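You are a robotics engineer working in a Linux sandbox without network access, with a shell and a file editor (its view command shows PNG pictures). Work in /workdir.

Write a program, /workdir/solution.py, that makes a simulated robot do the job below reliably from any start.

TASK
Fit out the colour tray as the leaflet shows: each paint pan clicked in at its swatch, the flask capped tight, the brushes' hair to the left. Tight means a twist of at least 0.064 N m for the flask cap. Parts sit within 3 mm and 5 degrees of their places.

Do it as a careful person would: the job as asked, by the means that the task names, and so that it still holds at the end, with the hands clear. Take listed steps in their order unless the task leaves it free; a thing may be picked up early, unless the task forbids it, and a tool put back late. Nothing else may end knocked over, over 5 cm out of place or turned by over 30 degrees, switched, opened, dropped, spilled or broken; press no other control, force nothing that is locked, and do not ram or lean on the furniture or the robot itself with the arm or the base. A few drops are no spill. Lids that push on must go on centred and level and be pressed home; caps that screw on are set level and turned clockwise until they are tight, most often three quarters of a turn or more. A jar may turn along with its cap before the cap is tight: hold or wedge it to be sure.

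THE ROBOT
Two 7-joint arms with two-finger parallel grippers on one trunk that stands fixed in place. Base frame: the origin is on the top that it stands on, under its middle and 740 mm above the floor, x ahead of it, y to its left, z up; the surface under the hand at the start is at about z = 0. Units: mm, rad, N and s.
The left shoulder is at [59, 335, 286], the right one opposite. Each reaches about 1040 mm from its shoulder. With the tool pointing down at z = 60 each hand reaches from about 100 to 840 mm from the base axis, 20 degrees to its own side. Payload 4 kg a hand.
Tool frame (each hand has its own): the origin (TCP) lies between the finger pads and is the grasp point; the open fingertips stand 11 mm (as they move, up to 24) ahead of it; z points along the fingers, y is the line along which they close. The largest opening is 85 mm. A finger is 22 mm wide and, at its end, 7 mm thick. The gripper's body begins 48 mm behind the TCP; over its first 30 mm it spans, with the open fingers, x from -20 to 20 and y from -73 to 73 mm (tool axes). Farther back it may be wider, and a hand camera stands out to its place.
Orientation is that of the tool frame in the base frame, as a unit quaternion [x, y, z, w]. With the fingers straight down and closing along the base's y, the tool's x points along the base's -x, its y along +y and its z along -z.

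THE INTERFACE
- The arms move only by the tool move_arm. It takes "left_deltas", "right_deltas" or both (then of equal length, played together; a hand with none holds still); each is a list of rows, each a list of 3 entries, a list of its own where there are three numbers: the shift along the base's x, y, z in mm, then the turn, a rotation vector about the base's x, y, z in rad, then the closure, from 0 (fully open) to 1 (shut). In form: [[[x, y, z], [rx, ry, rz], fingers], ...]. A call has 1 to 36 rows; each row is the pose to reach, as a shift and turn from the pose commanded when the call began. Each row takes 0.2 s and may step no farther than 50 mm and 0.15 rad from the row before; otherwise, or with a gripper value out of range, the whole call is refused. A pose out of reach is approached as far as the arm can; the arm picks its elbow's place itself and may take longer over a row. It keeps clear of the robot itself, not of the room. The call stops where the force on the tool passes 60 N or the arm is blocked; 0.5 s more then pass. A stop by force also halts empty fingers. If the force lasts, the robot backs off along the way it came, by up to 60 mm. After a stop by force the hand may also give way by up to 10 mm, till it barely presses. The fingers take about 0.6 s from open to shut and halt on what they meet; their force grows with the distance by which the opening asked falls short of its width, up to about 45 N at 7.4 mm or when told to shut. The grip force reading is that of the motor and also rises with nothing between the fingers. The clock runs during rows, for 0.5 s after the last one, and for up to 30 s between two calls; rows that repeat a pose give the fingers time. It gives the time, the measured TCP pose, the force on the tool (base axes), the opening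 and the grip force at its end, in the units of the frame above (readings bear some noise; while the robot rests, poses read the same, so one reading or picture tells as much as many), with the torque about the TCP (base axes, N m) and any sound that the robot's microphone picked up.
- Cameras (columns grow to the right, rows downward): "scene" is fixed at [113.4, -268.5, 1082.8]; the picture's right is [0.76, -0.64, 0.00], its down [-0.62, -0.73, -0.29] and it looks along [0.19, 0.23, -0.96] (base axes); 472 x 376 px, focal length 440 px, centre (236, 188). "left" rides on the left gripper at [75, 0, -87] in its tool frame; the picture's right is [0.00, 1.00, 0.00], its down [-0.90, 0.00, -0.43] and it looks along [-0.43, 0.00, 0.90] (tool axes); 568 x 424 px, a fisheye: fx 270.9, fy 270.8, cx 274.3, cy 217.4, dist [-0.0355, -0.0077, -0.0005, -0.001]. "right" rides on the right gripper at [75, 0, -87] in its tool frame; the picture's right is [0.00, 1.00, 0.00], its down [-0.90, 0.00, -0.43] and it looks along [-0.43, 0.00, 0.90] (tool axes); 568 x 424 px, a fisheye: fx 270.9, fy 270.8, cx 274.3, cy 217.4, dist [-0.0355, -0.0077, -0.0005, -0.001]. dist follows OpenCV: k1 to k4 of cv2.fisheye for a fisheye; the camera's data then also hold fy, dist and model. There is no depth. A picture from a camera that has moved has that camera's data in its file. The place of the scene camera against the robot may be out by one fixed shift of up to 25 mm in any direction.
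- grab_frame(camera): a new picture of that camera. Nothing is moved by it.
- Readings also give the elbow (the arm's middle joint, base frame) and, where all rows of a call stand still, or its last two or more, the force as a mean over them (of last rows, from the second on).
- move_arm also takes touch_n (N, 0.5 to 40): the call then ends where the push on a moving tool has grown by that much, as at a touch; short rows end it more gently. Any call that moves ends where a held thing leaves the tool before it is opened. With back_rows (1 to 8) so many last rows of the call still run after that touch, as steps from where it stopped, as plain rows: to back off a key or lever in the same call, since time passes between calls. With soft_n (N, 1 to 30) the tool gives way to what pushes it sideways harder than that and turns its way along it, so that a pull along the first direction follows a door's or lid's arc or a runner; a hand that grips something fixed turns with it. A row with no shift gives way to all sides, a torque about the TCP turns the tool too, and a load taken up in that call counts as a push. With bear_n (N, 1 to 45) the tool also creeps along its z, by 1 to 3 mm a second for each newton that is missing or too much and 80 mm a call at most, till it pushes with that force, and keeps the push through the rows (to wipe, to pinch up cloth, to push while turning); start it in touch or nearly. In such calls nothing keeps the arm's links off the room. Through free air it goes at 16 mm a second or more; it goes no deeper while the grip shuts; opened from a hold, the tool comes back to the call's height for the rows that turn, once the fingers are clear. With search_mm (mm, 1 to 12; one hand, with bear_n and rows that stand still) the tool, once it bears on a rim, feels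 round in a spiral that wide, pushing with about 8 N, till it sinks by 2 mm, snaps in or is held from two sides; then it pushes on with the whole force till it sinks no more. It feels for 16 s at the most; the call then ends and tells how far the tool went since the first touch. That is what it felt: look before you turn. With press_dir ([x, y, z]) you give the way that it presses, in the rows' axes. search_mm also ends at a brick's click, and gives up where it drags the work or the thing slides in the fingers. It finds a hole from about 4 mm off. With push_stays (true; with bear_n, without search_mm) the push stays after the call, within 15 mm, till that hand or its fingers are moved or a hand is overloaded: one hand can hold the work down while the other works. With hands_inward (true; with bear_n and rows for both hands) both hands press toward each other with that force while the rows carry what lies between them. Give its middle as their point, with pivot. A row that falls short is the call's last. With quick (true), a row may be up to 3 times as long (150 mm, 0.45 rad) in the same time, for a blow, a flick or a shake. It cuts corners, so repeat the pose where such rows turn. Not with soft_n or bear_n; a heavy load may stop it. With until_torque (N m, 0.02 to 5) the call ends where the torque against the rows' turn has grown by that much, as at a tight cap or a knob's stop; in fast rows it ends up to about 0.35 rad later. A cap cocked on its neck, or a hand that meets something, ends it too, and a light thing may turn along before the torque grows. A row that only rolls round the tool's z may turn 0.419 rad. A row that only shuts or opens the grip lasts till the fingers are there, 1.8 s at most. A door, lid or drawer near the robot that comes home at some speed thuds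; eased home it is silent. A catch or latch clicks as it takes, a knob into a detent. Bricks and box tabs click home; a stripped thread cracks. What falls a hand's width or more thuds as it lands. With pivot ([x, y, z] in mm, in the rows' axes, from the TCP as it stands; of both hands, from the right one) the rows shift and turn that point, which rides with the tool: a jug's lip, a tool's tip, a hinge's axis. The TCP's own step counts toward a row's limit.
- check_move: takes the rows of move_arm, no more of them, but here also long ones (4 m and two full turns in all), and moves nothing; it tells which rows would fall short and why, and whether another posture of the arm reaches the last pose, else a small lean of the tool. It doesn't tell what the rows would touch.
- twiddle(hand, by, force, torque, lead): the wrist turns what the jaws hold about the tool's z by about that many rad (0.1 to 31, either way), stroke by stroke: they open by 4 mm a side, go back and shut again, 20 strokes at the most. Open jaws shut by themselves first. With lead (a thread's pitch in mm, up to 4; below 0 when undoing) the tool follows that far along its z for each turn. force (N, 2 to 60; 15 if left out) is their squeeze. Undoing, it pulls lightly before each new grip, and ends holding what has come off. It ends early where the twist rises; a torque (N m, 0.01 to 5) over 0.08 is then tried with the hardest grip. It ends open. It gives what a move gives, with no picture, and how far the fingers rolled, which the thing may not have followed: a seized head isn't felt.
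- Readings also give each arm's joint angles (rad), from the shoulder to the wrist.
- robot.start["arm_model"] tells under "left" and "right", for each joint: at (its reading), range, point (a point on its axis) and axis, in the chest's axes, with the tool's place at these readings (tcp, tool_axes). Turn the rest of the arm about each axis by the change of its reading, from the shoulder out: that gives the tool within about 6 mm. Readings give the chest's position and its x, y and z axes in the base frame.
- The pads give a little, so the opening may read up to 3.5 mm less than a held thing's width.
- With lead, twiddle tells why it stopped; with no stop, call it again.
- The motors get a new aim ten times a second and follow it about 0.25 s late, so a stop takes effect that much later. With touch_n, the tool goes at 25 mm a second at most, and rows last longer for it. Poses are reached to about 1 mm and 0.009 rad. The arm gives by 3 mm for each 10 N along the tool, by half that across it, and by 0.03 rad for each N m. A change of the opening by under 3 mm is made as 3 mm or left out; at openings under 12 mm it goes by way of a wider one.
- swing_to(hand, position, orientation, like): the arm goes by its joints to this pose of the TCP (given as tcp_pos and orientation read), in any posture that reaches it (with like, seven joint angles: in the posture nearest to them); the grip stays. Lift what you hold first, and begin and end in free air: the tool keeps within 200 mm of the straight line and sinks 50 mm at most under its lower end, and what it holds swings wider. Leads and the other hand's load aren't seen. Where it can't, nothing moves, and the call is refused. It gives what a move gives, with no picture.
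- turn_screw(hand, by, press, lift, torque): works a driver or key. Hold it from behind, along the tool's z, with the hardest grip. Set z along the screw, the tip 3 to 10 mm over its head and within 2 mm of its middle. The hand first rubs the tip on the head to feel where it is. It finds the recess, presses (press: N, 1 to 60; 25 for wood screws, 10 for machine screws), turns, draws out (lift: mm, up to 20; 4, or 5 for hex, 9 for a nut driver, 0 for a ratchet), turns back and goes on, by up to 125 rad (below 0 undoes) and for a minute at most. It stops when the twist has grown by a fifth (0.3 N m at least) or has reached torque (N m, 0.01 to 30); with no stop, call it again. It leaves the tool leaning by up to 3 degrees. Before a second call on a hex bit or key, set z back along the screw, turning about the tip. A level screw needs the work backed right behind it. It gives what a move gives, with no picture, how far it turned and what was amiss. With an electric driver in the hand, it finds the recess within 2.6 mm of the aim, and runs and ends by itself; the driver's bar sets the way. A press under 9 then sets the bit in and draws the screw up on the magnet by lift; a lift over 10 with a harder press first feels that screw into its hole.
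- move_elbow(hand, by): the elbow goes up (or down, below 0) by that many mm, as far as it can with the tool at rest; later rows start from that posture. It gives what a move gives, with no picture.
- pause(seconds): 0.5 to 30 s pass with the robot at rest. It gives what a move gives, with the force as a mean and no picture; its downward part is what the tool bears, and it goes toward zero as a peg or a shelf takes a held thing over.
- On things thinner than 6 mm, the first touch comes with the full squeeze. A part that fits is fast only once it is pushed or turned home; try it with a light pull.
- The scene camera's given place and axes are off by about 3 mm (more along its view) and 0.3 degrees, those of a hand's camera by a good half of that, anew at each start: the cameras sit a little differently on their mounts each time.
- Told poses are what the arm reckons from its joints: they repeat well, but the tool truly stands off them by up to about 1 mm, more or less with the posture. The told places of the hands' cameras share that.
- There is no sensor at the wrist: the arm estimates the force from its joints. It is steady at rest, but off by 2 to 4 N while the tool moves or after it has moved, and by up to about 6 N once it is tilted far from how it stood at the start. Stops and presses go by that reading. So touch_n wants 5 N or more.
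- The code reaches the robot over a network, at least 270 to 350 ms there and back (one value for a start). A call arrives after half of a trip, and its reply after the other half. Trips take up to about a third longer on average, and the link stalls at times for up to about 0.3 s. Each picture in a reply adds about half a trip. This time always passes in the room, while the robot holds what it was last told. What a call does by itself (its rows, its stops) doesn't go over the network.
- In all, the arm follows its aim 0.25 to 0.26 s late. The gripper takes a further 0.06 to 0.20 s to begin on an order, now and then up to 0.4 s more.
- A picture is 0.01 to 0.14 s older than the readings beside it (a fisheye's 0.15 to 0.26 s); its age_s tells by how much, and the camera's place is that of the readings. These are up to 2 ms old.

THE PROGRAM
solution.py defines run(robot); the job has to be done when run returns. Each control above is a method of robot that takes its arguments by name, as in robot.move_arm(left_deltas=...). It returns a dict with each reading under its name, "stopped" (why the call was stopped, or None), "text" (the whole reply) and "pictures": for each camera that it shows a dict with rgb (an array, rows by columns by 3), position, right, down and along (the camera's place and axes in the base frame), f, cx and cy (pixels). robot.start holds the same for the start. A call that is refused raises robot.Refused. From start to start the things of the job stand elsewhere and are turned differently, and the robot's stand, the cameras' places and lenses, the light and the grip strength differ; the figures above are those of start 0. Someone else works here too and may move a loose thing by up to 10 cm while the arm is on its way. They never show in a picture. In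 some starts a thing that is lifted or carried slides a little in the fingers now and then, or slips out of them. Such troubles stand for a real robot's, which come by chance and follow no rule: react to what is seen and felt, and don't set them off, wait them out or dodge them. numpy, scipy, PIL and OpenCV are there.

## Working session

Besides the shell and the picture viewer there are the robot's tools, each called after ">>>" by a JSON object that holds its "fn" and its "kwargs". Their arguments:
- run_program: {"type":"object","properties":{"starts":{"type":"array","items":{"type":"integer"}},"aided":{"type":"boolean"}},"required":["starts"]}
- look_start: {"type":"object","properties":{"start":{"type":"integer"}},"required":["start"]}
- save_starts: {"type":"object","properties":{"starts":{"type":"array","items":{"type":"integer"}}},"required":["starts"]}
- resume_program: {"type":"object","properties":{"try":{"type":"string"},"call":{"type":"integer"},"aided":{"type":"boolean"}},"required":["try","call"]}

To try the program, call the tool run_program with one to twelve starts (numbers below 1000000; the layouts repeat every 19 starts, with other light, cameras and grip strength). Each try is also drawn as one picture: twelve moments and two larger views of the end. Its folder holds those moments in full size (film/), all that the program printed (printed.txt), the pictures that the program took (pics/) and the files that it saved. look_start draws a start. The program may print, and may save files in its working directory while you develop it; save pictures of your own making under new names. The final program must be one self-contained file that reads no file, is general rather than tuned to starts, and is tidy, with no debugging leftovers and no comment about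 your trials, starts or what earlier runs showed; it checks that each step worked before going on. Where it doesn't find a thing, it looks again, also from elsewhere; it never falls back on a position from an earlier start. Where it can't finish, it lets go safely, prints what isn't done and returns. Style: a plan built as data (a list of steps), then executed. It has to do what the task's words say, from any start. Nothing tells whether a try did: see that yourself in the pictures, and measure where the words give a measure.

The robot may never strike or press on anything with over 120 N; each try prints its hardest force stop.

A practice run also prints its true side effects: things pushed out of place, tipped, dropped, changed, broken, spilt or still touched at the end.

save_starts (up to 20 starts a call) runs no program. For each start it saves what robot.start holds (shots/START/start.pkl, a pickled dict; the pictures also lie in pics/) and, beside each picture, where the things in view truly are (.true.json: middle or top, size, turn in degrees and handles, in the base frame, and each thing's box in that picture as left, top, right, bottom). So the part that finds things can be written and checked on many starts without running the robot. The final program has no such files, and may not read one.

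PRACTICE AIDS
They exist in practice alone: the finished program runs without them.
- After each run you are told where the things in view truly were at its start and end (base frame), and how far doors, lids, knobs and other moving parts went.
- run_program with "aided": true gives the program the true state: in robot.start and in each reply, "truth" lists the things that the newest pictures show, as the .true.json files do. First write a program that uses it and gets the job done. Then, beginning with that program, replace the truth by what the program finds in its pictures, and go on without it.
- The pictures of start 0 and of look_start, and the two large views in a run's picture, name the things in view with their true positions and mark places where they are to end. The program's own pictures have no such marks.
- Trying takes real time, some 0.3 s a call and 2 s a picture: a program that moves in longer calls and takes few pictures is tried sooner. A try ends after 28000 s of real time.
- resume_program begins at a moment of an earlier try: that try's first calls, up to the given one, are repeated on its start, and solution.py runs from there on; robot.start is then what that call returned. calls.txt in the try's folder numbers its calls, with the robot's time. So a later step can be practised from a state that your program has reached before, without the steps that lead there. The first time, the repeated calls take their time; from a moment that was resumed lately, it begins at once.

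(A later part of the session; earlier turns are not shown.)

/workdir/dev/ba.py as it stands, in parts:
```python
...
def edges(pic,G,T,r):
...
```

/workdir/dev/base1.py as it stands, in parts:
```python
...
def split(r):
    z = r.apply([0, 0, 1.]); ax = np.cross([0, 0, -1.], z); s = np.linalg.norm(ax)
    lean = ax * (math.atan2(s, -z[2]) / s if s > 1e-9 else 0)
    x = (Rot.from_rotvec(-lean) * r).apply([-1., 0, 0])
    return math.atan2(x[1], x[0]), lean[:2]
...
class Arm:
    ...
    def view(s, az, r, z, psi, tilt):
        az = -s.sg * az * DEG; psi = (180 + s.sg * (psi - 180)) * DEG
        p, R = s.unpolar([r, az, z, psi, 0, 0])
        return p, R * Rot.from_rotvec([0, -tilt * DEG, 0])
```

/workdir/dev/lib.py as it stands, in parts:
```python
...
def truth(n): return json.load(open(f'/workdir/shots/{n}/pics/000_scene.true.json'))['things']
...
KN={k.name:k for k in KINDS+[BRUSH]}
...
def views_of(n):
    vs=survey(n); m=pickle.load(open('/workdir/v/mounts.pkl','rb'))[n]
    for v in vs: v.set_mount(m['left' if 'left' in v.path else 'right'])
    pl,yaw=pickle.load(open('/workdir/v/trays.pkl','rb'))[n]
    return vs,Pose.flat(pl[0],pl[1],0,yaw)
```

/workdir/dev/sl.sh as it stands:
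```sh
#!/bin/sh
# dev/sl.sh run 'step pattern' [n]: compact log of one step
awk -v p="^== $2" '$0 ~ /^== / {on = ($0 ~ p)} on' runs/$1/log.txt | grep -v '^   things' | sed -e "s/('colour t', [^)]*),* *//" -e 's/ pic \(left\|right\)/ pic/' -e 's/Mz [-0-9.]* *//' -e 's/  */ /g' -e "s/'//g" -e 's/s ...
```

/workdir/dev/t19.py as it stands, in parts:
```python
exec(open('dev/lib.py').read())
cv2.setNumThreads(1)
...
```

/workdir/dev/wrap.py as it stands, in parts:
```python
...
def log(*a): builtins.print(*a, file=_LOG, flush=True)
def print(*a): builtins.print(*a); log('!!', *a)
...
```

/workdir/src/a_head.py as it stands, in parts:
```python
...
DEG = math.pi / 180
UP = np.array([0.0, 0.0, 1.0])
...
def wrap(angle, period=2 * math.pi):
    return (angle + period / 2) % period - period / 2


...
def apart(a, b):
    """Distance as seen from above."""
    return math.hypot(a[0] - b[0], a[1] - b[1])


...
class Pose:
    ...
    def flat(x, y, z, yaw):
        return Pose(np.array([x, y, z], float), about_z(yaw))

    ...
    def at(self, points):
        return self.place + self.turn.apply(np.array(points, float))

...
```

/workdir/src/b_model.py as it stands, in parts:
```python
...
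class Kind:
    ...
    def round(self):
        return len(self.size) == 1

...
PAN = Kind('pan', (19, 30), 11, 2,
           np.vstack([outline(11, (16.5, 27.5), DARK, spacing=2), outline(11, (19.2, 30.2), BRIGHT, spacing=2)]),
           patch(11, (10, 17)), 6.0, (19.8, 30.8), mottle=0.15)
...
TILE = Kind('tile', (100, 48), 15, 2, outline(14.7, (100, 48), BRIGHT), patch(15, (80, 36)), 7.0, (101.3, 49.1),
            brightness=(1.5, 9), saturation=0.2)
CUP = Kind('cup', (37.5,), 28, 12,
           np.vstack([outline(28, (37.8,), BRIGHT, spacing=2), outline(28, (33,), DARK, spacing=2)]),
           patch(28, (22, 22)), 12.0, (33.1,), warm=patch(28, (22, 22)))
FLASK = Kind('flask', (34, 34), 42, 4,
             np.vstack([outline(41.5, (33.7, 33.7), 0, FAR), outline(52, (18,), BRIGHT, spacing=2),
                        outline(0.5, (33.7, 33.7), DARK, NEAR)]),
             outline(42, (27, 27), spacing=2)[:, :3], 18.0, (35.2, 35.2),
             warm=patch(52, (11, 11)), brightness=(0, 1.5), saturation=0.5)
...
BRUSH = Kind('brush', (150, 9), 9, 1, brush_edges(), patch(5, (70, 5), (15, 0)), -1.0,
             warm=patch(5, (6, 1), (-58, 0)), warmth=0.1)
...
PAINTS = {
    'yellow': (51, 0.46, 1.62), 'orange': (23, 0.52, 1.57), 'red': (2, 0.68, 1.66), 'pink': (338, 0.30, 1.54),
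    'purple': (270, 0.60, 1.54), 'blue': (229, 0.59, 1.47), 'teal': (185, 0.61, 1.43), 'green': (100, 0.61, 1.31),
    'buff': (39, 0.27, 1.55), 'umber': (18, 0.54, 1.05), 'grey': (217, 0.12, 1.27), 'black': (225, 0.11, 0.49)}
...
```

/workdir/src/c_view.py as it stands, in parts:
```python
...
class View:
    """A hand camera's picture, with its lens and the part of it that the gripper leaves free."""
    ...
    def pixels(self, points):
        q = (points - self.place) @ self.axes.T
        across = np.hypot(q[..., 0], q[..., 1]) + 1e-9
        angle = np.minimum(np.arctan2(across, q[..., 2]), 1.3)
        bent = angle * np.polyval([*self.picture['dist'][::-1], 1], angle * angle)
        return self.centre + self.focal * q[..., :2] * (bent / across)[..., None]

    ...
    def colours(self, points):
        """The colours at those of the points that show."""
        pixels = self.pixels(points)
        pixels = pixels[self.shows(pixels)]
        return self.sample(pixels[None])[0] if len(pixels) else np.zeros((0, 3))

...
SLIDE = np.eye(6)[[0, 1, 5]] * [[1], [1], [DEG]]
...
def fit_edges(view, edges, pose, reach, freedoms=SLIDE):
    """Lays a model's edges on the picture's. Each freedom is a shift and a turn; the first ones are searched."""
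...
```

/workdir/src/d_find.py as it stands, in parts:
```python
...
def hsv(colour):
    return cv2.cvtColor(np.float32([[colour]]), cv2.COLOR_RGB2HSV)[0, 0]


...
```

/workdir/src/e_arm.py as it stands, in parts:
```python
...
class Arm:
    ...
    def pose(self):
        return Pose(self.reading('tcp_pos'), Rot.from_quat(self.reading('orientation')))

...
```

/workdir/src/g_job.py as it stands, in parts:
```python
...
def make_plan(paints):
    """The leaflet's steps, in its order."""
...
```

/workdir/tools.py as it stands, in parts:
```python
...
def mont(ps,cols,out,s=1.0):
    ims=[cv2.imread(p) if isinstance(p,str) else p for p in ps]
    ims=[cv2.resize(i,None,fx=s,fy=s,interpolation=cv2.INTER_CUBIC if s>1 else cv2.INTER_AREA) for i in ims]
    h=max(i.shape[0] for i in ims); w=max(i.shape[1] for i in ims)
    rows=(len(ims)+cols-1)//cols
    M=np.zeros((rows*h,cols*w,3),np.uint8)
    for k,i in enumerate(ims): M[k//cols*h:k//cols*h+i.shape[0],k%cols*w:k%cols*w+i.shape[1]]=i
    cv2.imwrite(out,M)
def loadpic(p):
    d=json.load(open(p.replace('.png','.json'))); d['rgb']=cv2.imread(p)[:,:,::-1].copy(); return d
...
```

```bash
cd /workdir && dev/sl.sh 015_start4 'mixing' | grep -v 'w 85.1' | cut -c1-150 | head -50; for r in 015_start0 015_start4; do grep -A1 'search_mm' runs/$r/log.txt | grep search | sed -e 's/.*\(#[0-9]*\) \([0-9.]*\) \([lr]\).*bear_n.: \([0-9]*\)[^[]*\(\[[^]]*\]\).*row [0-9]* *([a-z]* hand): \(.\{12\}\).*first touch: \(\[[^]]*\]\)\(.*\)/\1 \3 \4 \5 \6 \7 \8/' | cut -c1-170; done
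```

```text
== mixing tile cpu 66
 take [ 454.8 -401.9 0. ] 76.5 q1.20 11 right w 48 lean 0 staged
#249 583.5 r 12 [ 454.8 -402.6 53.2] [-103.1 0.2] w 65.0 F [-0.4 -0.9 0.3] 
#250 pic [(china mi, [455.0, -402.0, 8.0], 76.0, 0)]
 sight ([ 454.9 -402. 0. ] 76.2, share 0.97, array([ 4., 1., 43.]))
#251 586.0 r 2 {touch_n: 12} [ 454.9 -401.3 28.4] [-104. -0.4] w 65.0 F [ 0. -0.7 0.8] 
#252 588.0 r 1 [ 455. -401.3 28.4] [-104. -0.5] w 47.9 F [ 0.6 -0.7 1. ] 
#254 593.6 r 18 [159.8 0.2 48.8] [-60.1 0.2] w 47.9 F [-0.5 -1.9 -0.9] 
#255 595.6 r 1 {touch_n: 6} [159.4 0.9 29. ] [-60.1 0.3] w 47.9 F [-0.7 -1.7 -0.8] row 1: touch 
#256 597.1 r 1 [159.3 0.8 28.8] [-60.1 0.1] w 59.3 F [ 0.3 -1.5 0.3] 
#257 598.2 r 1 [159.2 1.4 64.4] [-60.1 0.2] w 59.3 F [-0.2 -1.7 -1.1] 
 take [160. 0. 0.] 120.0 q1.05 2 right w 48 lean 0 staged
#259 600.9 r 7 [159.8 -0.7 53.5] [-60. -0.1] w 64.2 F [ 0.8 -0.6 0.1] 
#260 pic [(china mi, [160.0, 1.0, 8.0], 120.0, 0)]
 sight None
!! mixing tile: it is not where it was seen
#261 602.8 r 1 [160. -0.6 53.8] [-60. -0.1] w 75.2 F [ 1. -0.5 0.2] 
#262 604.2 r 2 [160. -0.5 109.5] [-60. -0.1] w 75.2 F [-1.1 -2. -2.1] 
#264 pic [(china mi, [160.0, 1.0, 8.0], 120.0, 0)]
 tray True share 0.97 seen 0.30 dz 0.0
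 take [159.8 0.5 0. ] 119.9 q0.92 1 right w 48 lean -8 staged
#266 613.6 r 26 [161.2 -2.8 53.4] [-239.8 -8.2] w 64.2 F [-1.1 -2. -0.2] 
#267 pic [(china mi, [160.0, 1.0, 8.0], 120.0, 0)]
 sight ([159.8 -0.5 0. ] 120.0, share 0.86, array([ 2., 2., 34.]))
#268 616.1 r 2 {touch_n: 12} [161.9 -2. 28. ] [-240.3 -8.1] w 64.2 F [ 0.7 -0.6 0.8] 
#269 617.9 r 1 [161.6 -2.5 28.7] [-240.3 -8.1] w 47.9 F [ 0.1 -1.1 2.9] 
#271 621.5 r 9 [142. 38.3 47.9] [-210. -8.2] w 47.9 F [-0.1 -0.8 1. ] 
#272 623.5 r 1 {touch_n: 6} [141.5 39.2 29.2] [-210. -7.6] w 47.9 F [ 1.6 -0.4 0. ] row 1: touch 
#273 624.8 r 1 [141.6 39.3 29.3] [-210. -7.6] w 59.3 F [ 1.7 -0.3 1.3] 
#274 625.8 r 1 [141.9 39.1 64.7] [-210. -7.7] w 59.3 F [-2.2 -2.3 -1.2] 
 take [140. 40. 0.] 150.0 q1.05 2 right w 48 lean -8 staged
#276 628.5 r 7 [142.8 38.3 52.8] [-210. -7.9] w 64.2 F [-0.4 -0.5 -0.8] 
#277 pic [(china mi, [139.0, 41.0, 8.0], 150.0, 0)]
 sight ([139.9 39.3 0. ] 150.1, share 0.86, array([ 1., 3., 31.]))
#278 631.0 r 2 {touch_n: 12} [142.4 37.8 27.9] [-210. -7.9] w 64.2 F [-0.6 -0.8 1.4] 
#279 632.8 r 1 [142.5 37.9 28.1] [-210. -7.9] w 47.9 F [-0.5 -0.9 1.6] 
#281 635.8 r 6 [142.3 38.7 47.6] [-209.9 -8. ] w 47.9 F [ 0.1 -1.2 -1.3] 
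#282 637.9 r 1 {touch_n: 6} [143. 38.1 28.2] [-209.9 -8.2] w 47.9 F [-0.5 -1.7 0.3] row 1: touch 
#283 639.3 r 1 [143. 38.1 28.1] [-209.9 -8.2] w 59.3 F [-0.4 -1.9 -0.5] 
#284 640.4 r 1 [143.1 38. 63.1] [-209.9 -8.2] w 59.3 F [ 0.5 -1.2 -2.8] 
 take [140. 40. 0.] 150.0 q1.05 2 right w 48 lean -8 staged
#286 643.1 r 7 [141.8 39.1 53.4] [-210. -7.8] w 64.2 F [-0.8 -1.9 0.7] 
#287 pic [(china mi, [139.0, 40.0, 8.0], 150.0, 0)]
 sight ([139.2 39.4 0. ] 150.0, share 0.84, array([ 7., 4., 29.]))
#288 645.6 r 2 {touch_n: 12} [142.3 37.4 27.8] [-210. -8.3] w 64.2 F [ 0.6 -1.8 0.5] 
#289 647.6 r 1 [142.6 37.7 28.3] [-210. -8.4] w 47.9 F [ 0.8 -2. 1.1] 
#291 650.6 r 6 [142.6 38.3 48.2] [-210.1 -7.8] w 47.9 F [ 0.4 -2.4 -1. ] 
#292 652.6 r 1 {touch_n: 6} [143. 37.9 28.7] [-210.1 -7.8] w 47.9 F [-0.2 -1.5 -1.4] row 1: touch 
#293 654.1 r 1 [143. 38. 28.8] [-210.1 -7.8] w 59.3 F [-0.2 -1.5 -0.4] 
#294 655.2 r 1 [143.4 38.6 64.5] [-210. -7.9] w 59.3 F [-1. -2.7 -1.2] 
#114 r 20 [387.   37.4  43.9] it sank and  [0.4, -0.9, -4.4] ', 'heard: snap']
#125 r 20 [386.8   8.7  44.1] it sank and  [-0.7, -0.7, -4.6] ', 'heard: snap']
#136 r 20 [387.2 -20.8  43.5] it sank and  [0.9, -1.0, -4.6] ', 'heard: snap']
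#148 338.4 l 3 {'bear_n': 20, 'search_mm': 3.5} [382.7 -47.   44.2] [-268.1    0.3] w 30.0 F [1.9 0.2 8.1] Mz 0.05  ['the left tool went since the first touch: [-3.8, 0.3
#153 l 20 [381.5 -47.8  42.9] it sank and  [-0.2, -1.6, -1.1] ', 'heard: snap']
#177 416.5 l 3 {'bear_n': 20, 'search_mm': 3.5} [379.9 -71.1  43.6] [-270.     0.4] w 30.0 F [ 5.7 -1.6  6.9] Mz 0.16  ['the left tool went since the first touch: [-1.1, 
#198 467.1 l 3 {'bear_n': 20, 'search_mm': 3.5} [323.7  74.7  44.2] [-268.9    0.4] w 30.0 F [ 1.3 -0.1  7.3] Mz 0.1  ['the left tool went since the first touch: [-0.5, 1
#203 490.1 l 3 {'bear_n': 20, 'search_mm': 3.5} [325.   78.7  43.8] [-269.6   -0.9] w 30.0 F [-2.3  5.3  5.4] Mz 0.2  ['the left tool went since the first touch: [1.5, 3.
#214 524.2 l 3 {'bear_n': 20, 'search_mm': 3.5} [326.1  53.6  44.1] [-269.8    0.2] w 30.0 F [-0.3 -1.6  9. ] Mz 0.06  ['the left tool went since the first touch: [1.6, 2
#225 557.0 l 3 {'bear_n': 20, 'search_mm': 3.5} [325.7  22.9  44.9] [-269.    -0.3] w 30.0 F [ 1.8  5.9 10.2] Mz -0.06  ['the left tool went since the first touch: [-0.3,
#236 l 20 [327.3  -5.7  43.1] it sank and  [1.6, 0.2, -1.1] ', 'heard: snap']
#247 l 20 [326.1 -31.3  43.1] it sank and  [-1.7, 3.0, -1.0] ', 'heard: snap']
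#258 l 20 [326.9 -60.9  43.1] it sank and  [-0.4, -0.3, -4.0] ', 'heard: snap']
#269 l 10 [ 325.5 -109.5   44.9] it sank and  [-4.0, 2.3, -4.6] ']
#306 r 10 [ 266.  -146.    44.6] it sank and  [-0.3, -0.9, -2.0] ']
#311 r 10 [ 268.4 -147.8   44.5] it sank and  [2.0, -2.3, -2.2] ']
#93 r 20 [402.7 -39.   43.9] it sank and  [0.1, -1.4, -4.9] ', 'heard: snap']
#104 r 20 [401.9 -67.8  44. ] it sank and  [-0.4, -2.2, -4.9] ', 'heard: snap']
#115 287.2 r 3 {'bear_n': 20, 'search_mm': 3.5} [405.6 -99.3  44.2] [87.5  0.1] w 30.0 F [ 1.2 -2.4  7.6] Mz -0.11  ['the right tool went since the first touch: [4.0, -3.
#126 r 20 [ 405.  -129.8   43.8] it sank and  [0.3, -0.2, -4.0] ', 'heard: snap']
#137 r 20 [ 400.2 -158.2   43.4] it sank and  [-4.0, 0.0, -1.0] ', 'heard: snap']
#157 381.9 r 3 {'bear_n': 20, 'search_mm': 3.5} [356.8 -14.4  44.2] [86.4 -0.3] w 30.0 F [6.5 0.1 7.3] Mz 0.01  ['the right tool went since the first touch: [4.1, -3.4, 0
#162 r 20 [349.1 -19.6  43.3] it sank and  [-1.6, -4.5, -1.0] ', 'heard: snap']
#173 428.6 r 3 {'bear_n': 20, 'search_mm': 3.5} [350.9 -48.6  44. ] [86.8 -0. ] w 30.0 F [ 1.2 -2.9  5.7] Mz 0.09  ['the right tool went since the first touch: [2.6, -0.8
#178 r 20 [350.6 -48.8  43. ] it sank and  [0.1, -1.2, -4.7] ', 'heard: snap']
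#189 r 20 [349.7 -78.1  42.6] it sank and  [0.2, -0.9, -4.6] ', 'heard: snap']
#201 l 20 [ 349.9 -107.5   43.9] it sank and  [0.2, 0.0, -0.7] ', 'heard: snap']
#212 l 20 [ 346.5 -135.1   43.6] it sank and  [-3.1, 2.3, -1.2] ', 'heard: snap']
#223 l 20 [ 345.6 -161.7   44.3] it sank and  [-0.5, 1.9, -1.1] ', 'heard: snap']
#245 r 10 [ 341.6 -209.6   44.6] it sank and  [-4.3, 0.7, 0.2] ']
#370 799.0 r 3 {'bear_n': 8, 'search_mm': 3.5} [ 400.3 -209.7   85.4] [-91.3  -0.2] w 25.8 F [-1.3 -2.3  8.1] Mz -0.08  ['the right tool went since the first touch: [-0.1
```

```bash
cd /workdir
ls runs/015_start0 runs/015_start0/film; ls runs/015_start0/pics | head -12; ls runs/015_start0/pics | wc -l; head -5 runs/015_start0/calls.txt | cut -c1-200; grep -c 'pic ' runs/015_start0/log.txt; grep -h -B1 'sight' runs/015_start0/log.txt | grep -v '^--' | paste - - | sed -e "s/\[('colour t.*)\]//" -e 's/  */ /g' | cut -c1-130 | awk '{printf "%s %s %s\n",$1,$3,substr($0,index($0,"sight")+6)}' | sed -e "s/('\[[^]]*\] [-0-9.]*', //" -e 's/array//' | paste - - -
```

```text
runs/015_start0:
calls.txt
film
film.png
held.pkl
log.txt
pics
printed.txt
solution.py

runs/015_start0/film:
00_0s.png
01_26s.png
02_76s.png
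03_106s.png
04_161s.png
05_204s.png
06_293s.png
07_382s.png
08_557s.png
09_700s.png
10_911s.png
11_1028s.png
000_left.json
000_left.png
000_right.json
000_right.png
000_scene.json
000_scene.png
003_right.json
003_right.png
006_right.json
006_right.png
009_right.json
009_right.png
222
1 2.4 s move_elbow
2 4.8 s move_arm
3 5.1 s grab_frame
4 7.3 s move_arm
5 7.7 s grab_frame
108
#25 left 'share 1.00', ([50., 65., 34.]))	#86 right None	#97 right 'share 0.98', ([73., 41., 25.]))
#108 right 'share 0.83', ([51., 32., 22.]))	#119 right 'share 0.99', ([83., 1., 31.]))	#130 right 'share 0.99', ([ 21., -18., 26.]))
#142 left 'share 0.93', ([ 1., -69., 15.]))	#161 left 'share 0.88', ([-54., -54., 27.]))	#171 left 'share 0.96', ([-61., -57., 21.]))
#182 left 'share 0.94', ([-79., -7., 26.]))	#192 left 'share 0.96', ([-83., -8., 28.]))	#208 left 'share 0.80', ([-13., 80., -0.]))
#219 left 'share 0.91', ([28., 22., 29.]))	#230 left 'share 0.91', ([56., 18., 1.]))	#241 left 'share 0.94', ([-11., -8., 2.]))
#252 left 'share 0.83', ([-29., -21., -49.]))	#263 left 'share 0.81', ([-10., -6., 28.]))	#275 right None
#283 right None	#290 right 'share 0.86', ([-4., -2., 50.]))	#300 right 'share 0.82', ([-2., -0., 50.]))
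#316 right 'share 0.89', ([ 74., 64., -12.]))	#326 right 'share 0.35', ([76., 63., 8.]))	#333 right 'share 0.40', ([79., 61., -5.]))
#340 right 'share 0.80', ([80., 57., -1.]))	#350 right 'share 0.41', ([78., 61., -4.]))	#357 right None
#364 right None	#371 right 'share 0.37', ([76., 63., 7.]))	#378 right 'share 0.58', ([75., 63., 16.]))
#388 right 'share 0.74', ([-43., 16., -47.]))	#398 right 'share 0.96', ([-37., 6., -45.]))	#408 right 'share 0.96', ([-40., 1., -49.]))
#418 right 'share 1.00', ([60., 56., 25.]))	#428 right 'share 0.98', ([66., 62., 10.]))	#441 right 'share 0.83', ([81., 5., 13.]))
#451 right 'share 0.96', ([-61., -44., 5.]))		
```

```bash
cd /workdir && cat >> dev/lib.py <<'EOF'

import re
def run_pics(run):
    """every picture of a full run: dict(n, side, view, step, tag, thing pose, truth)"""
    d='/workdir/runs/'+run; L=open(d+'/log.txt').read().split('\n'); ps=[p for p in sorted(glob.glob(d+'/pics/*.png')) if not os.path.basename(p).startswith('000')]
    m=[l for l in L if l.startswith('   mounts')][0]; ms=[np.array(eval(x)) for x in re.findall(r'array\((\[[^]]*\])\)',m)]
    out=[]; step=None; w={'r':85,'l':85}; take=None; tray=None
    for i,l in enumerate(L):
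        if l.startswith('== '): step=l[3:].split(' cpu')[0]
        if l.startswith('   take'): t=re.findall(r'-?[\d.]+',l); take=Pose.flat(*map(float,t[:3]),float(t[3])*DEG)
        g=re.match(r'#\d+ [\d.]+ ([lr]) .* w ([\d.]+) F',l)
        if g: w[g[1]]=float(g[2])
        g=re.match(r'#(\d+) pic (\w+) ?(.*)',l)
        if g:
            side=g[2]; v=View(loadpic(ps[len(out)]),w[side[0]],ms[side=='left']); v.path=ps[len(out)]
            tag='pick' if L[i+1].startswith('   sight') else 'held' if L[i+2].startswith('   held') else 'look'
            out.append(dict(run=run,n=int(g[1]),side=side,view=v,step=step,tag=tag,take=take,truth=eval(g[3]) if g[3] else [],next=L[i+1:i+3]))
    return out
def kind_of(step): return next(s.kind for s in make_plan(list(PAINTS)) if s.name==step)
def crop(view,pose,kind,half=70,z=3,draw=True):
    c=view.pixels(pose.at([0,0,kind.height])); im=view.picture['rgb'][:,:,::-1]
    M=np.array([[z,0,z*(half-c[0])],[0,z,z*(half-c[1])]],float); o=cv2.warpAffine(np.ascontiguousarray(im),M,(2*half*z,2*half*z),flags=cv2.INTER_CUBIC)
    if draw:
        for p in view.pixels(pose.at(kind.edges[:,:3])): cv2.circle(o,tuple(np.rint((p-c+half)*z).astype(int)),1,(255,0,255),-1)
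    return o
EOF
cat > dev/t20.py <<'EOF'
exec(open('dev/lib.py').read())
ims=[]
for run in ('015_start0','015_start4'):
  for r in run_pics(run):
    if r['tag']=='pick' and kind_of(r['step']) in (CUP,TILE,FLASK) and r['n'] in (275,290,316,326,333,340,350,357,378,260) + ((0,) if run[-1]=='0' else tuple(range(300,400))):
        k=kind_of(r['step']); f=fit_edges(r['view'],k.edges,r['take'],np.array([7,7,10.][:2 if k.round else 3]),SLIDE[:2] if k.round else SLIDE)
        o=crop(r['view'],r['take'],k,half=(105 if k is TILE else 70),z=(2 if k is TILE else 3)); cv2.putText(o,'%s %d sh%.2f seen%.2f'%(run[-1],r['n'],f.share,f.seen),(5,15),0,.55,(0,255,255),1); ims.append(o)
mont(ims[:15],5,'v/a.png',0.7); print(len(ims))
EOF
timeout 300 python dev/t20.py
```

```text
15
```

View /workdir/v/a.png

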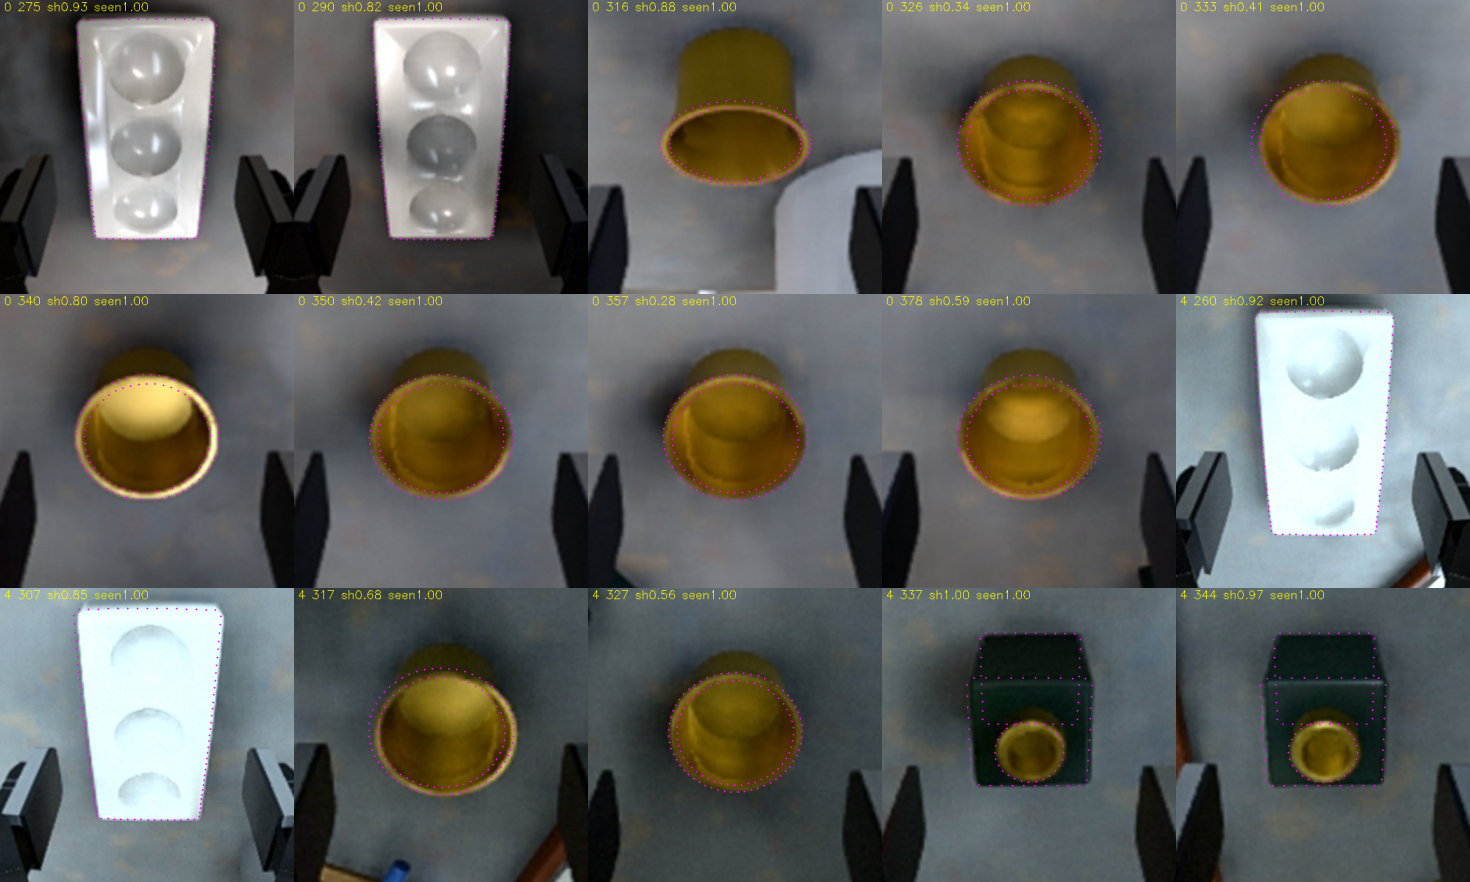

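```bash
cd /workdir && cat > dev/t21.py <<'EOF'
exec(open('dev/lib.py').read())
cv2.setNumThreads(1)
rows=[]
def add(name,v,pose,tag):
    f=fit_edges(v,PAN.edges,pose,np.array([4,4,6.]))
    if f.share<.5 or f.seen<.9: return
    face,around=v.colours(f.pose.at(PAN.face)),v.colours(f.pose.at(PAN.halo))
    if len(face)<30 or len(around)<10: return
    c=np.median(face,0); rows.append((name,tag,np.linalg.norm(v.place-pose.place),*hsv(c/(np.median(around,0)+1)),*c,*np.median(around,0)))
for run in ('015_start0','015_start4'):
    P=run_pics(run)
    for r in P:
        if r['tag']=='pick' and r['step'].endswith('pan'):
            add(r['step'][:-4],r['view'],r['take'],run)
            for q in P:
                if q['n']<r['n'] and q['tag']!='held': add(r['step'][:-4],q['view'],r['take'],run)
for n in range(19):
    vs,tray=views_of(n)
    for t in truth(n):
        if 'paint pan' in t['name']:
            for v in vs: add(t['name'].split()[0],v,Pose.flat(*t['centre'][:2],0,t['yaw']*DEG),str(n))
pickle.dump(rows,open('v/tints.pkl','wb'))
for name in PAINTS:
    s=name.ljust(7)
    for lo,hi in ((0,200),(200,320),(320,400),(400,500)):
        R=np.array([r[3:] for r in rows if r[0]==name and lo<r[2]<=hi])
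        if len(R): R[:,0]=PAINTS[name][0]+wrap(R[:,0]-PAINTS[name][0],360); p=np.percentile(R,[5,50,95],axis=0); s+=' |n%3d h%3.0f..%3.0f s%.2f %.2f %.2f v%.1f..%.1f'%(len(R),p[0,0],p[2,0],*p[:,1],p[0,2],p[2,2])
    print(s)
for r in rows:
    if r[0]=='yellow' and r[1]=='015_start0': print(np.array(r[2:]).round(2))
EOF
timeout 550 python dev/t21.py | head -24
```

```text
yellow  |n  2 h 52.. 53 s0.83 0.86 0.89 v2.0..2.1 |n  7 h 48.. 52 s0.36 0.47 0.61 v1.4..1.8 |n 49 h 49.. 61 s0.32 0.46 0.56 v1.3..1.9 |n 29 h 48.. 61 s0.34 0.43 0.52 v1.4..1.8
orange  |n  3 h 22.. 32 s0.59 0.60 0.81 v1.5..1.7 |n 17 h 21.. 27 s0.52 0.57 0.68 v1.5..1.8 |n 36 h 21.. 28 s0.41 0.52 0.62 v1.3..1.8 |n 16 h 20.. 30 s0.39 0.48 0.56 v1.3..1.7
red     |n  3 h  1..  2 s0.77 0.83 0.83 v1.8..1.9 |n  3 h  2..  3 s0.56 0.79 0.82 v1.3..2.1 |n 56 h  1..  3 s0.60 0.73 0.79 v1.4..1.9 |n 46 h  1..  3 s0.57 0.67 0.74 v1.4..1.8
pink    |n  3 h322..340 s0.28 0.34 0.43 v1.7..1.7 |n 19 h326..341 s0.17 0.31 0.35 v1.3..1.8 |n 70 h324..341 s0.18 0.30 0.35 v1.3..1.7 |n 18 h332..341 s0.25 0.29 0.33 v1.4..1.7
purple  |n  3 h271..271 s0.61 0.66 0.68 v1.4..1.5 |n  2 h270..271 s0.59 0.61 0.62 v1.4..1.6 |n 50 h269..272 s0.56 0.60 0.65 v1.3..1.6 |n 35 h269..275 s0.49 0.58 0.62 v1.3..1.6
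blue    |n  6 h223..227 s0.53 0.77 0.85 v1.3..1.8 |n 31 h226..229 s0.54 0.62 0.67 v1.3..1.6 |n 35 h226..230 s0.48 0.59 0.65 v1.2..1.6 |n 26 h225..230 s0.51 0.58 0.62 v1.2..1.6
teal    |n  5 h175..185 s0.51 0.80 0.85 v1.2..1.7 |n 26 h179..187 s0.49 0.61 0.77 v1.3..1.6 |n 62 h180..187 s0.50 0.61 0.73 v1.3..1.6 |n 36 h175..187 s0.44 0.58 0.70 v1.2..1.5
green   |n  5 h 99..101 s0.63 0.63 0.79 v1.0..1.3 |n  3 h 99..100 s0.59 0.63 0.63 v1.2..1.3 |n 57 h 99..101 s0.60 0.62 0.66 v1.2..1.3 |n 32 h 99..101 s0.55 0.60 0.64 v1.2..1.4
buff    |n  7 h 33.. 42 s0.25 0.28 0.37 v1.5..1.8 |n 10 h 36.. 39 s0.28 0.29 0.32 v1.6..1.7 |n 17 h 35.. 44 s0.23 0.26 0.28 v1.5..1.6 |n  7 h 32.. 50 s0.17 0.24 0.27 v1.3..1.6
umber   |n  6 h 18.. 20 s0.56 0.58 0.68 v0.9..1.1 |n  7 h 18.. 19 s0.54 0.55 0.58 v1.0..1.1 |n 23 h 18.. 19 s0.53 0.55 0.58 v1.0..1.1 |n  4 h 18.. 19 s0.47 0.50 0.53 v1.0..1.1
grey    |n 11 h217..221 s0.12 0.13 0.15 v1.1..1.4 |n 11 h217..220 s0.11 0.12 0.13 v1.2..1.3 |n 17 h213..220 s0.10 0.12 0.13 v1.2..1.3 |n  3 h211..218 s0.08 0.11 0.12 v1.2..1.3
black   |n  7 h216..225 s0.10 0.19 0.32 v0.3..0.5 |n  6 h219..229 s0.09 0.13 0.19 v0.4..0.5 |n 17 h221..231 s0.07 0.11 0.16 v0.5..0.5 |n  8 h217..232 s0.06 0.09 0.11 v0.5..0.5
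[155.68  52.69   0.82   1.98 223.16 201.93  39.01 111.88 112.52 110.36]
[436.24  56.57   0.35   1.38 254.64 254.65 174.79 183.4  187.14 192.98]
[392.06  56.28   0.32   1.32 254.74 254.69 182.59 192.59 196.43 202.16]
[550.66  56.55   0.31   1.28 253.95 253.93 184.05 197.97 201.55 207.44]
[390.4   59.29   0.42   1.38 254.59 253.51 146.05 183.18 183.31 180.55]
[352.35  48.57   0.47   1.64 250.89 228.36 130.23 152.23 152.08 148.14]
[352.8   51.28   0.5    1.61 254.55 236.2  126.21 157.19 157.18 154.53]
```

```bash
cd /workdir && cat > dev/t22.py <<'EOF'
exec(open('dev/lib.py').read())
ims=[]
for run in sys.argv[1:]:
  P={r['n']:r for r in run_pics(run)}
  for r in pickle.load(open(f'runs/{run}/held.pkl','rb')):
    k=KN[r['kind']]; tool=Pose(r['tool'][0],Rot.from_quat(r['tool'][1])); held=Pose(r['held'][0],Rot.from_quat(r['held'][1])); part=tool*held
    tr=[t for t in r['truth'] if apart(t['centre'],part.place)<12 and t['centre'][2]>part.place[2] and 'tray' not in t['name']]
    tt=[t for t in r['truth'] if 'tray' in t['name']][0]
    m=re.findall(r'\[[^]]*\]',P[r['n']]['next'][1]); b,a=[np.array(list(map(float,x.strip('[]').split()))) for x in m[:2]]
    s='%s %3d %s %-11s before %s fitted shift %s trayerr %s'%(run[-1],r['n'],P[r['n']]['side'][0],r['step'],b[:2],(a-b)[:2],tool.turn.inv().apply(np.array(tt['centre'])-r['tray'][0])[:2].round(1))
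    if tr: s+=' true shift %s yaw %.0f tilt %d'%(tool.turn.inv().apply(np.array(tr[0]['centre'])-part.place-k.top/2*UP).round(1),wrap(tr[0]['yaw']-part.yaw/DEG,90),tr[0]['tilt'])
    print(s)
    v=View(r['pic'],r['width'],r['mount'])
    if k is not PAN or r['n']<130: o=crop(v,part,k,half=(105 if k in (TILE,BRUSH) else 70),z=(2 if k in (TILE,BRUSH) else 3)); cv2.putText(o,'%s %d'%(run[-1],r['n']),(5,15),0,.55,(0,255,255),1); ims.append(o)
mont(ims[:18],6,'v/a.png',0.62)
EOF
timeout 300 python dev/t22.py 015_start0 015_start4 | sed 's/  */ /g'
```

```text
0 112 r orange pan before [0.3 0. ] fitted shift [-0.3 -0.3] trayerr [-0.3 0.6] true shift [-2.1 1.5 -0. ] yaw 0 tilt 1
0 123 r red pan before [-0.4 0. ] fitted shift [-0.3 -0.9] trayerr [-0.2 0.9] true shift [-2.1 0.5 0.2] yaw 0 tilt 0
0 134 r pink pan before [-0.4 0. ] fitted shift [ 0.3 -0.8] trayerr [-1.2 0.5] true shift [-1.8 1.1 -0.3] yaw 1 tilt 0
0 146 l purple pan before [-0.3 0. ] fitted shift [ 0.4 -0.9] trayerr [ 0.5 -0.4] true shift [ 0.2 -0.7 -0. ] yaw -0 tilt 0
0 151 l purple pan before [ 0.1 -0.9] fitted shift [0.4 0.5] trayerr [0.9 0.1] true shift [ 0.3 0.7 -0.3] yaw -0 tilt 0
0 175 l blue pan before [-0.1 0. ] fitted shift [-0.1 -0.1] trayerr [ 0.4 -0. ] true shift [ 0.3 0. -0.6] yaw 0 tilt 0
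0 196 l teal pan before [-0. 0.] fitted shift [0. 0.] trayerr [0.6 0.3] true shift [ 0.3 -0.6 -0.9] yaw -1 tilt 0
0 201 l teal pan before [-0. 0.] fitted shift [-0.3 -0.4] trayerr [ 0.6 -0.2] true shift [ 0.3 -0.2 -0.8] yaw -0 tilt 1
0 212 l green pan before [0. 0.] fitted shift [ 0.8 -1.2] trayerr [ 1.2 -0.2] true shift [ 2. -1.3 -0.3] yaw -0 tilt 0
0 223 l buff pan before [-0.2 0. ] fitted shift [ 0.2 -0.5] trayerr [1.2 0.2]
0 234 l umber pan before [-0.5 0. ] fitted shift [ 0.1 -0.5] trayerr [ 0.6 -0.3]
0 245 l grey pan before [-0. 0.] fitted shift [ 0.1 -0.1] trayerr [ 0.3 -0.1]
0 256 l black pan before [0.2 0. ] fitted shift [ 0.6 -0.2] trayerr [ 0.3 -0.6]
0 267 l eraser before [0.6 0. ] fitted shift [ 0.8 -0.2] trayerr [ 0.3 -0.5] true shift [-0.3 -0.3 -0. ] yaw 0 tilt 1
0 304 r mixing tile before [ 0.1 -0. ] fitted shift [ 1.7 -0.3] trayerr [ 1.4 -0.7] true shift [ 0.1 -0.3 0.2] yaw 0 tilt 0
0 309 r mixing tile before [ 1.8 -0.3] fitted shift [0. 0.] trayerr [ 0.8 -1.3] true shift [-1.3 -0.5 -0.2] yaw -0 tilt 1
0 344 r back cup before [ 0.6 -0. ] fitted shift [-0.2 0. ] trayerr [ 1.9 -0.2] true shift [ 1.6 -0.1 0.1] yaw -44 tilt 0
0 382 r front cup before [-0.3 0. ] fitted shift [0. 0.] trayerr [ 1.9 -0.9] true shift [ 2.2 -0.4 -0.7] yaw 15 tilt 1
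0 412 r flask before [-0.2 -0. ] fitted shift [-0.9 0.1] trayerr [ 1.7 -0.8] true shift [-0. -0.3 -0.7] yaw -0 tilt 1
0 432 r flask cap before [-0.3 -0. ] fitted shift [0. 0.] trayerr [ 2.4 -0.6]
0 445 r red brush before [ 0. -0.] fitted shift [ 0.6 -0.4] trayerr [-1.2 0.8] true shift [-0.7 0.9 0. ] yaw 0 tilt 8
0 455 r blue brush before [ 0.3 -0. ] fitted shift [ 0. -0.5] trayerr [-1. 1.1] true shift [-0.7 0.4 -0.9] yaw 0 tilt 14
4 91 r orange pan before [-0.7 0. ] fitted shift [ 0. -0.] trayerr [-0. -0.6] true shift [-0.3 0.5 -0.7] yaw 0 tilt 1
4 102 r red pan before [0.5 0. ] fitted shift [0.5 0.6] trayerr [ 0.1 -0.8] true shift [-0.5 -0.1 -0.2] yaw -0 tilt 0
4 113 r pink pan before [-0.1 0. ] fitted shift [ 0.6 -0.1] trayerr [-0.7 -0.7] true shift [ 0. 0.2 -0.6] yaw -0 tilt 1
4 124 r purple pan before [-0.5 0. ] fitted shift [1. 0.2] trayerr [-0.8 -0.7] true shift [0.4 0.5 0.3] yaw -0 tilt 1
4 135 r blue pan before [-0.1 0. ] fitted shift [-0.1 0.6] trayerr [-0.3 -0. ] true shift [-0.5 -0.1 -0.3] yaw -0 tilt 0
4 155 r teal pan before [-0.1 0. ] fitted shift [-0.1 0.2] trayerr [-0.1 0.1] true shift [-0.3 -0.5 -0.2] yaw -1 tilt 0
4 160 r teal pan before [-0.2 0.2] fitted shift [0.1 0.1] trayerr [-0.1 -0.8] true shift [-0.2 -0.2 -0.5] yaw 0 tilt 0
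4 171 r green pan before [0.1 0. ] fitted shift [0. 0.] trayerr [-0.6 -0.2] true shift [-0.8 -0.3 -0.3] yaw 1 tilt 0
4 176 r green pan before [0.1 0. ] fitted shift [-0.2 -0. ] trayerr [-0.3 -0.1] true shift [-1.1 0.2 -0.8] yaw 0 tilt 0
4 187 r buff pan before [-0.4 0. ] fitted shift [0. 0.] trayerr [-0.2 -0.3]
4 199 l umber pan before [-0.1 0. ] fitted shift [ 0.7 -0.4] trayerr [-1.2 0.7]
4 210 l grey pan before [-0.4 -0. ] fitted shift [ 0. -0.6] trayerr [-1.1 0.9]
4 221 l black pan before [-0.1 0. ] fitted shift [-0.2 -0.6] trayerr [-1.2 1.6]
4 243 r eraser before [0.1 0. ] fitted shift [ 0. -0.7] trayerr [ 0.3 -0.3] true shift [0.2 0.5 0.1] yaw -0 tilt 1
4 321 r back cup before [-0. -0.] fitted shift [0. 0.] trayerr [ 1.1 -0.6] true shift [ 0.3 -0.6 -0.9] yaw -27 tilt 0
4 331 r front cup before [-0.1 0. ] fitted shift [0. 0.] trayerr [ 1.3 -0.9] true shift [-0.3 -0.5 -0.1] yaw -8 tilt 0
4 348 r flask before [-0.5 0. ] fitted shift [-0.9 0.7] trayerr [ 1.2 -0.8] true shift [-0.5 0.6 -0.2] yaw 1 tilt 0
4 368 r flask cap before [0.5 0. ] fitted shift [-1.8 0. ] trayerr [ 1.2 -0.7]
4 382 r red brush before [ 0.1 -0. ] fitted shift [1.1 0.3] trayerr [-0.6 0.4] true shift [ 1.3 0.3 -0.8] yaw 0 tilt 7
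4 392 r blue brush before [ 0.6 -0. ] fitted shift [0.7 0.5] trayerr [-0.4 0.3] true shift [ 0.6 -0.1 -0.9] yaw -0 tilt 8
```

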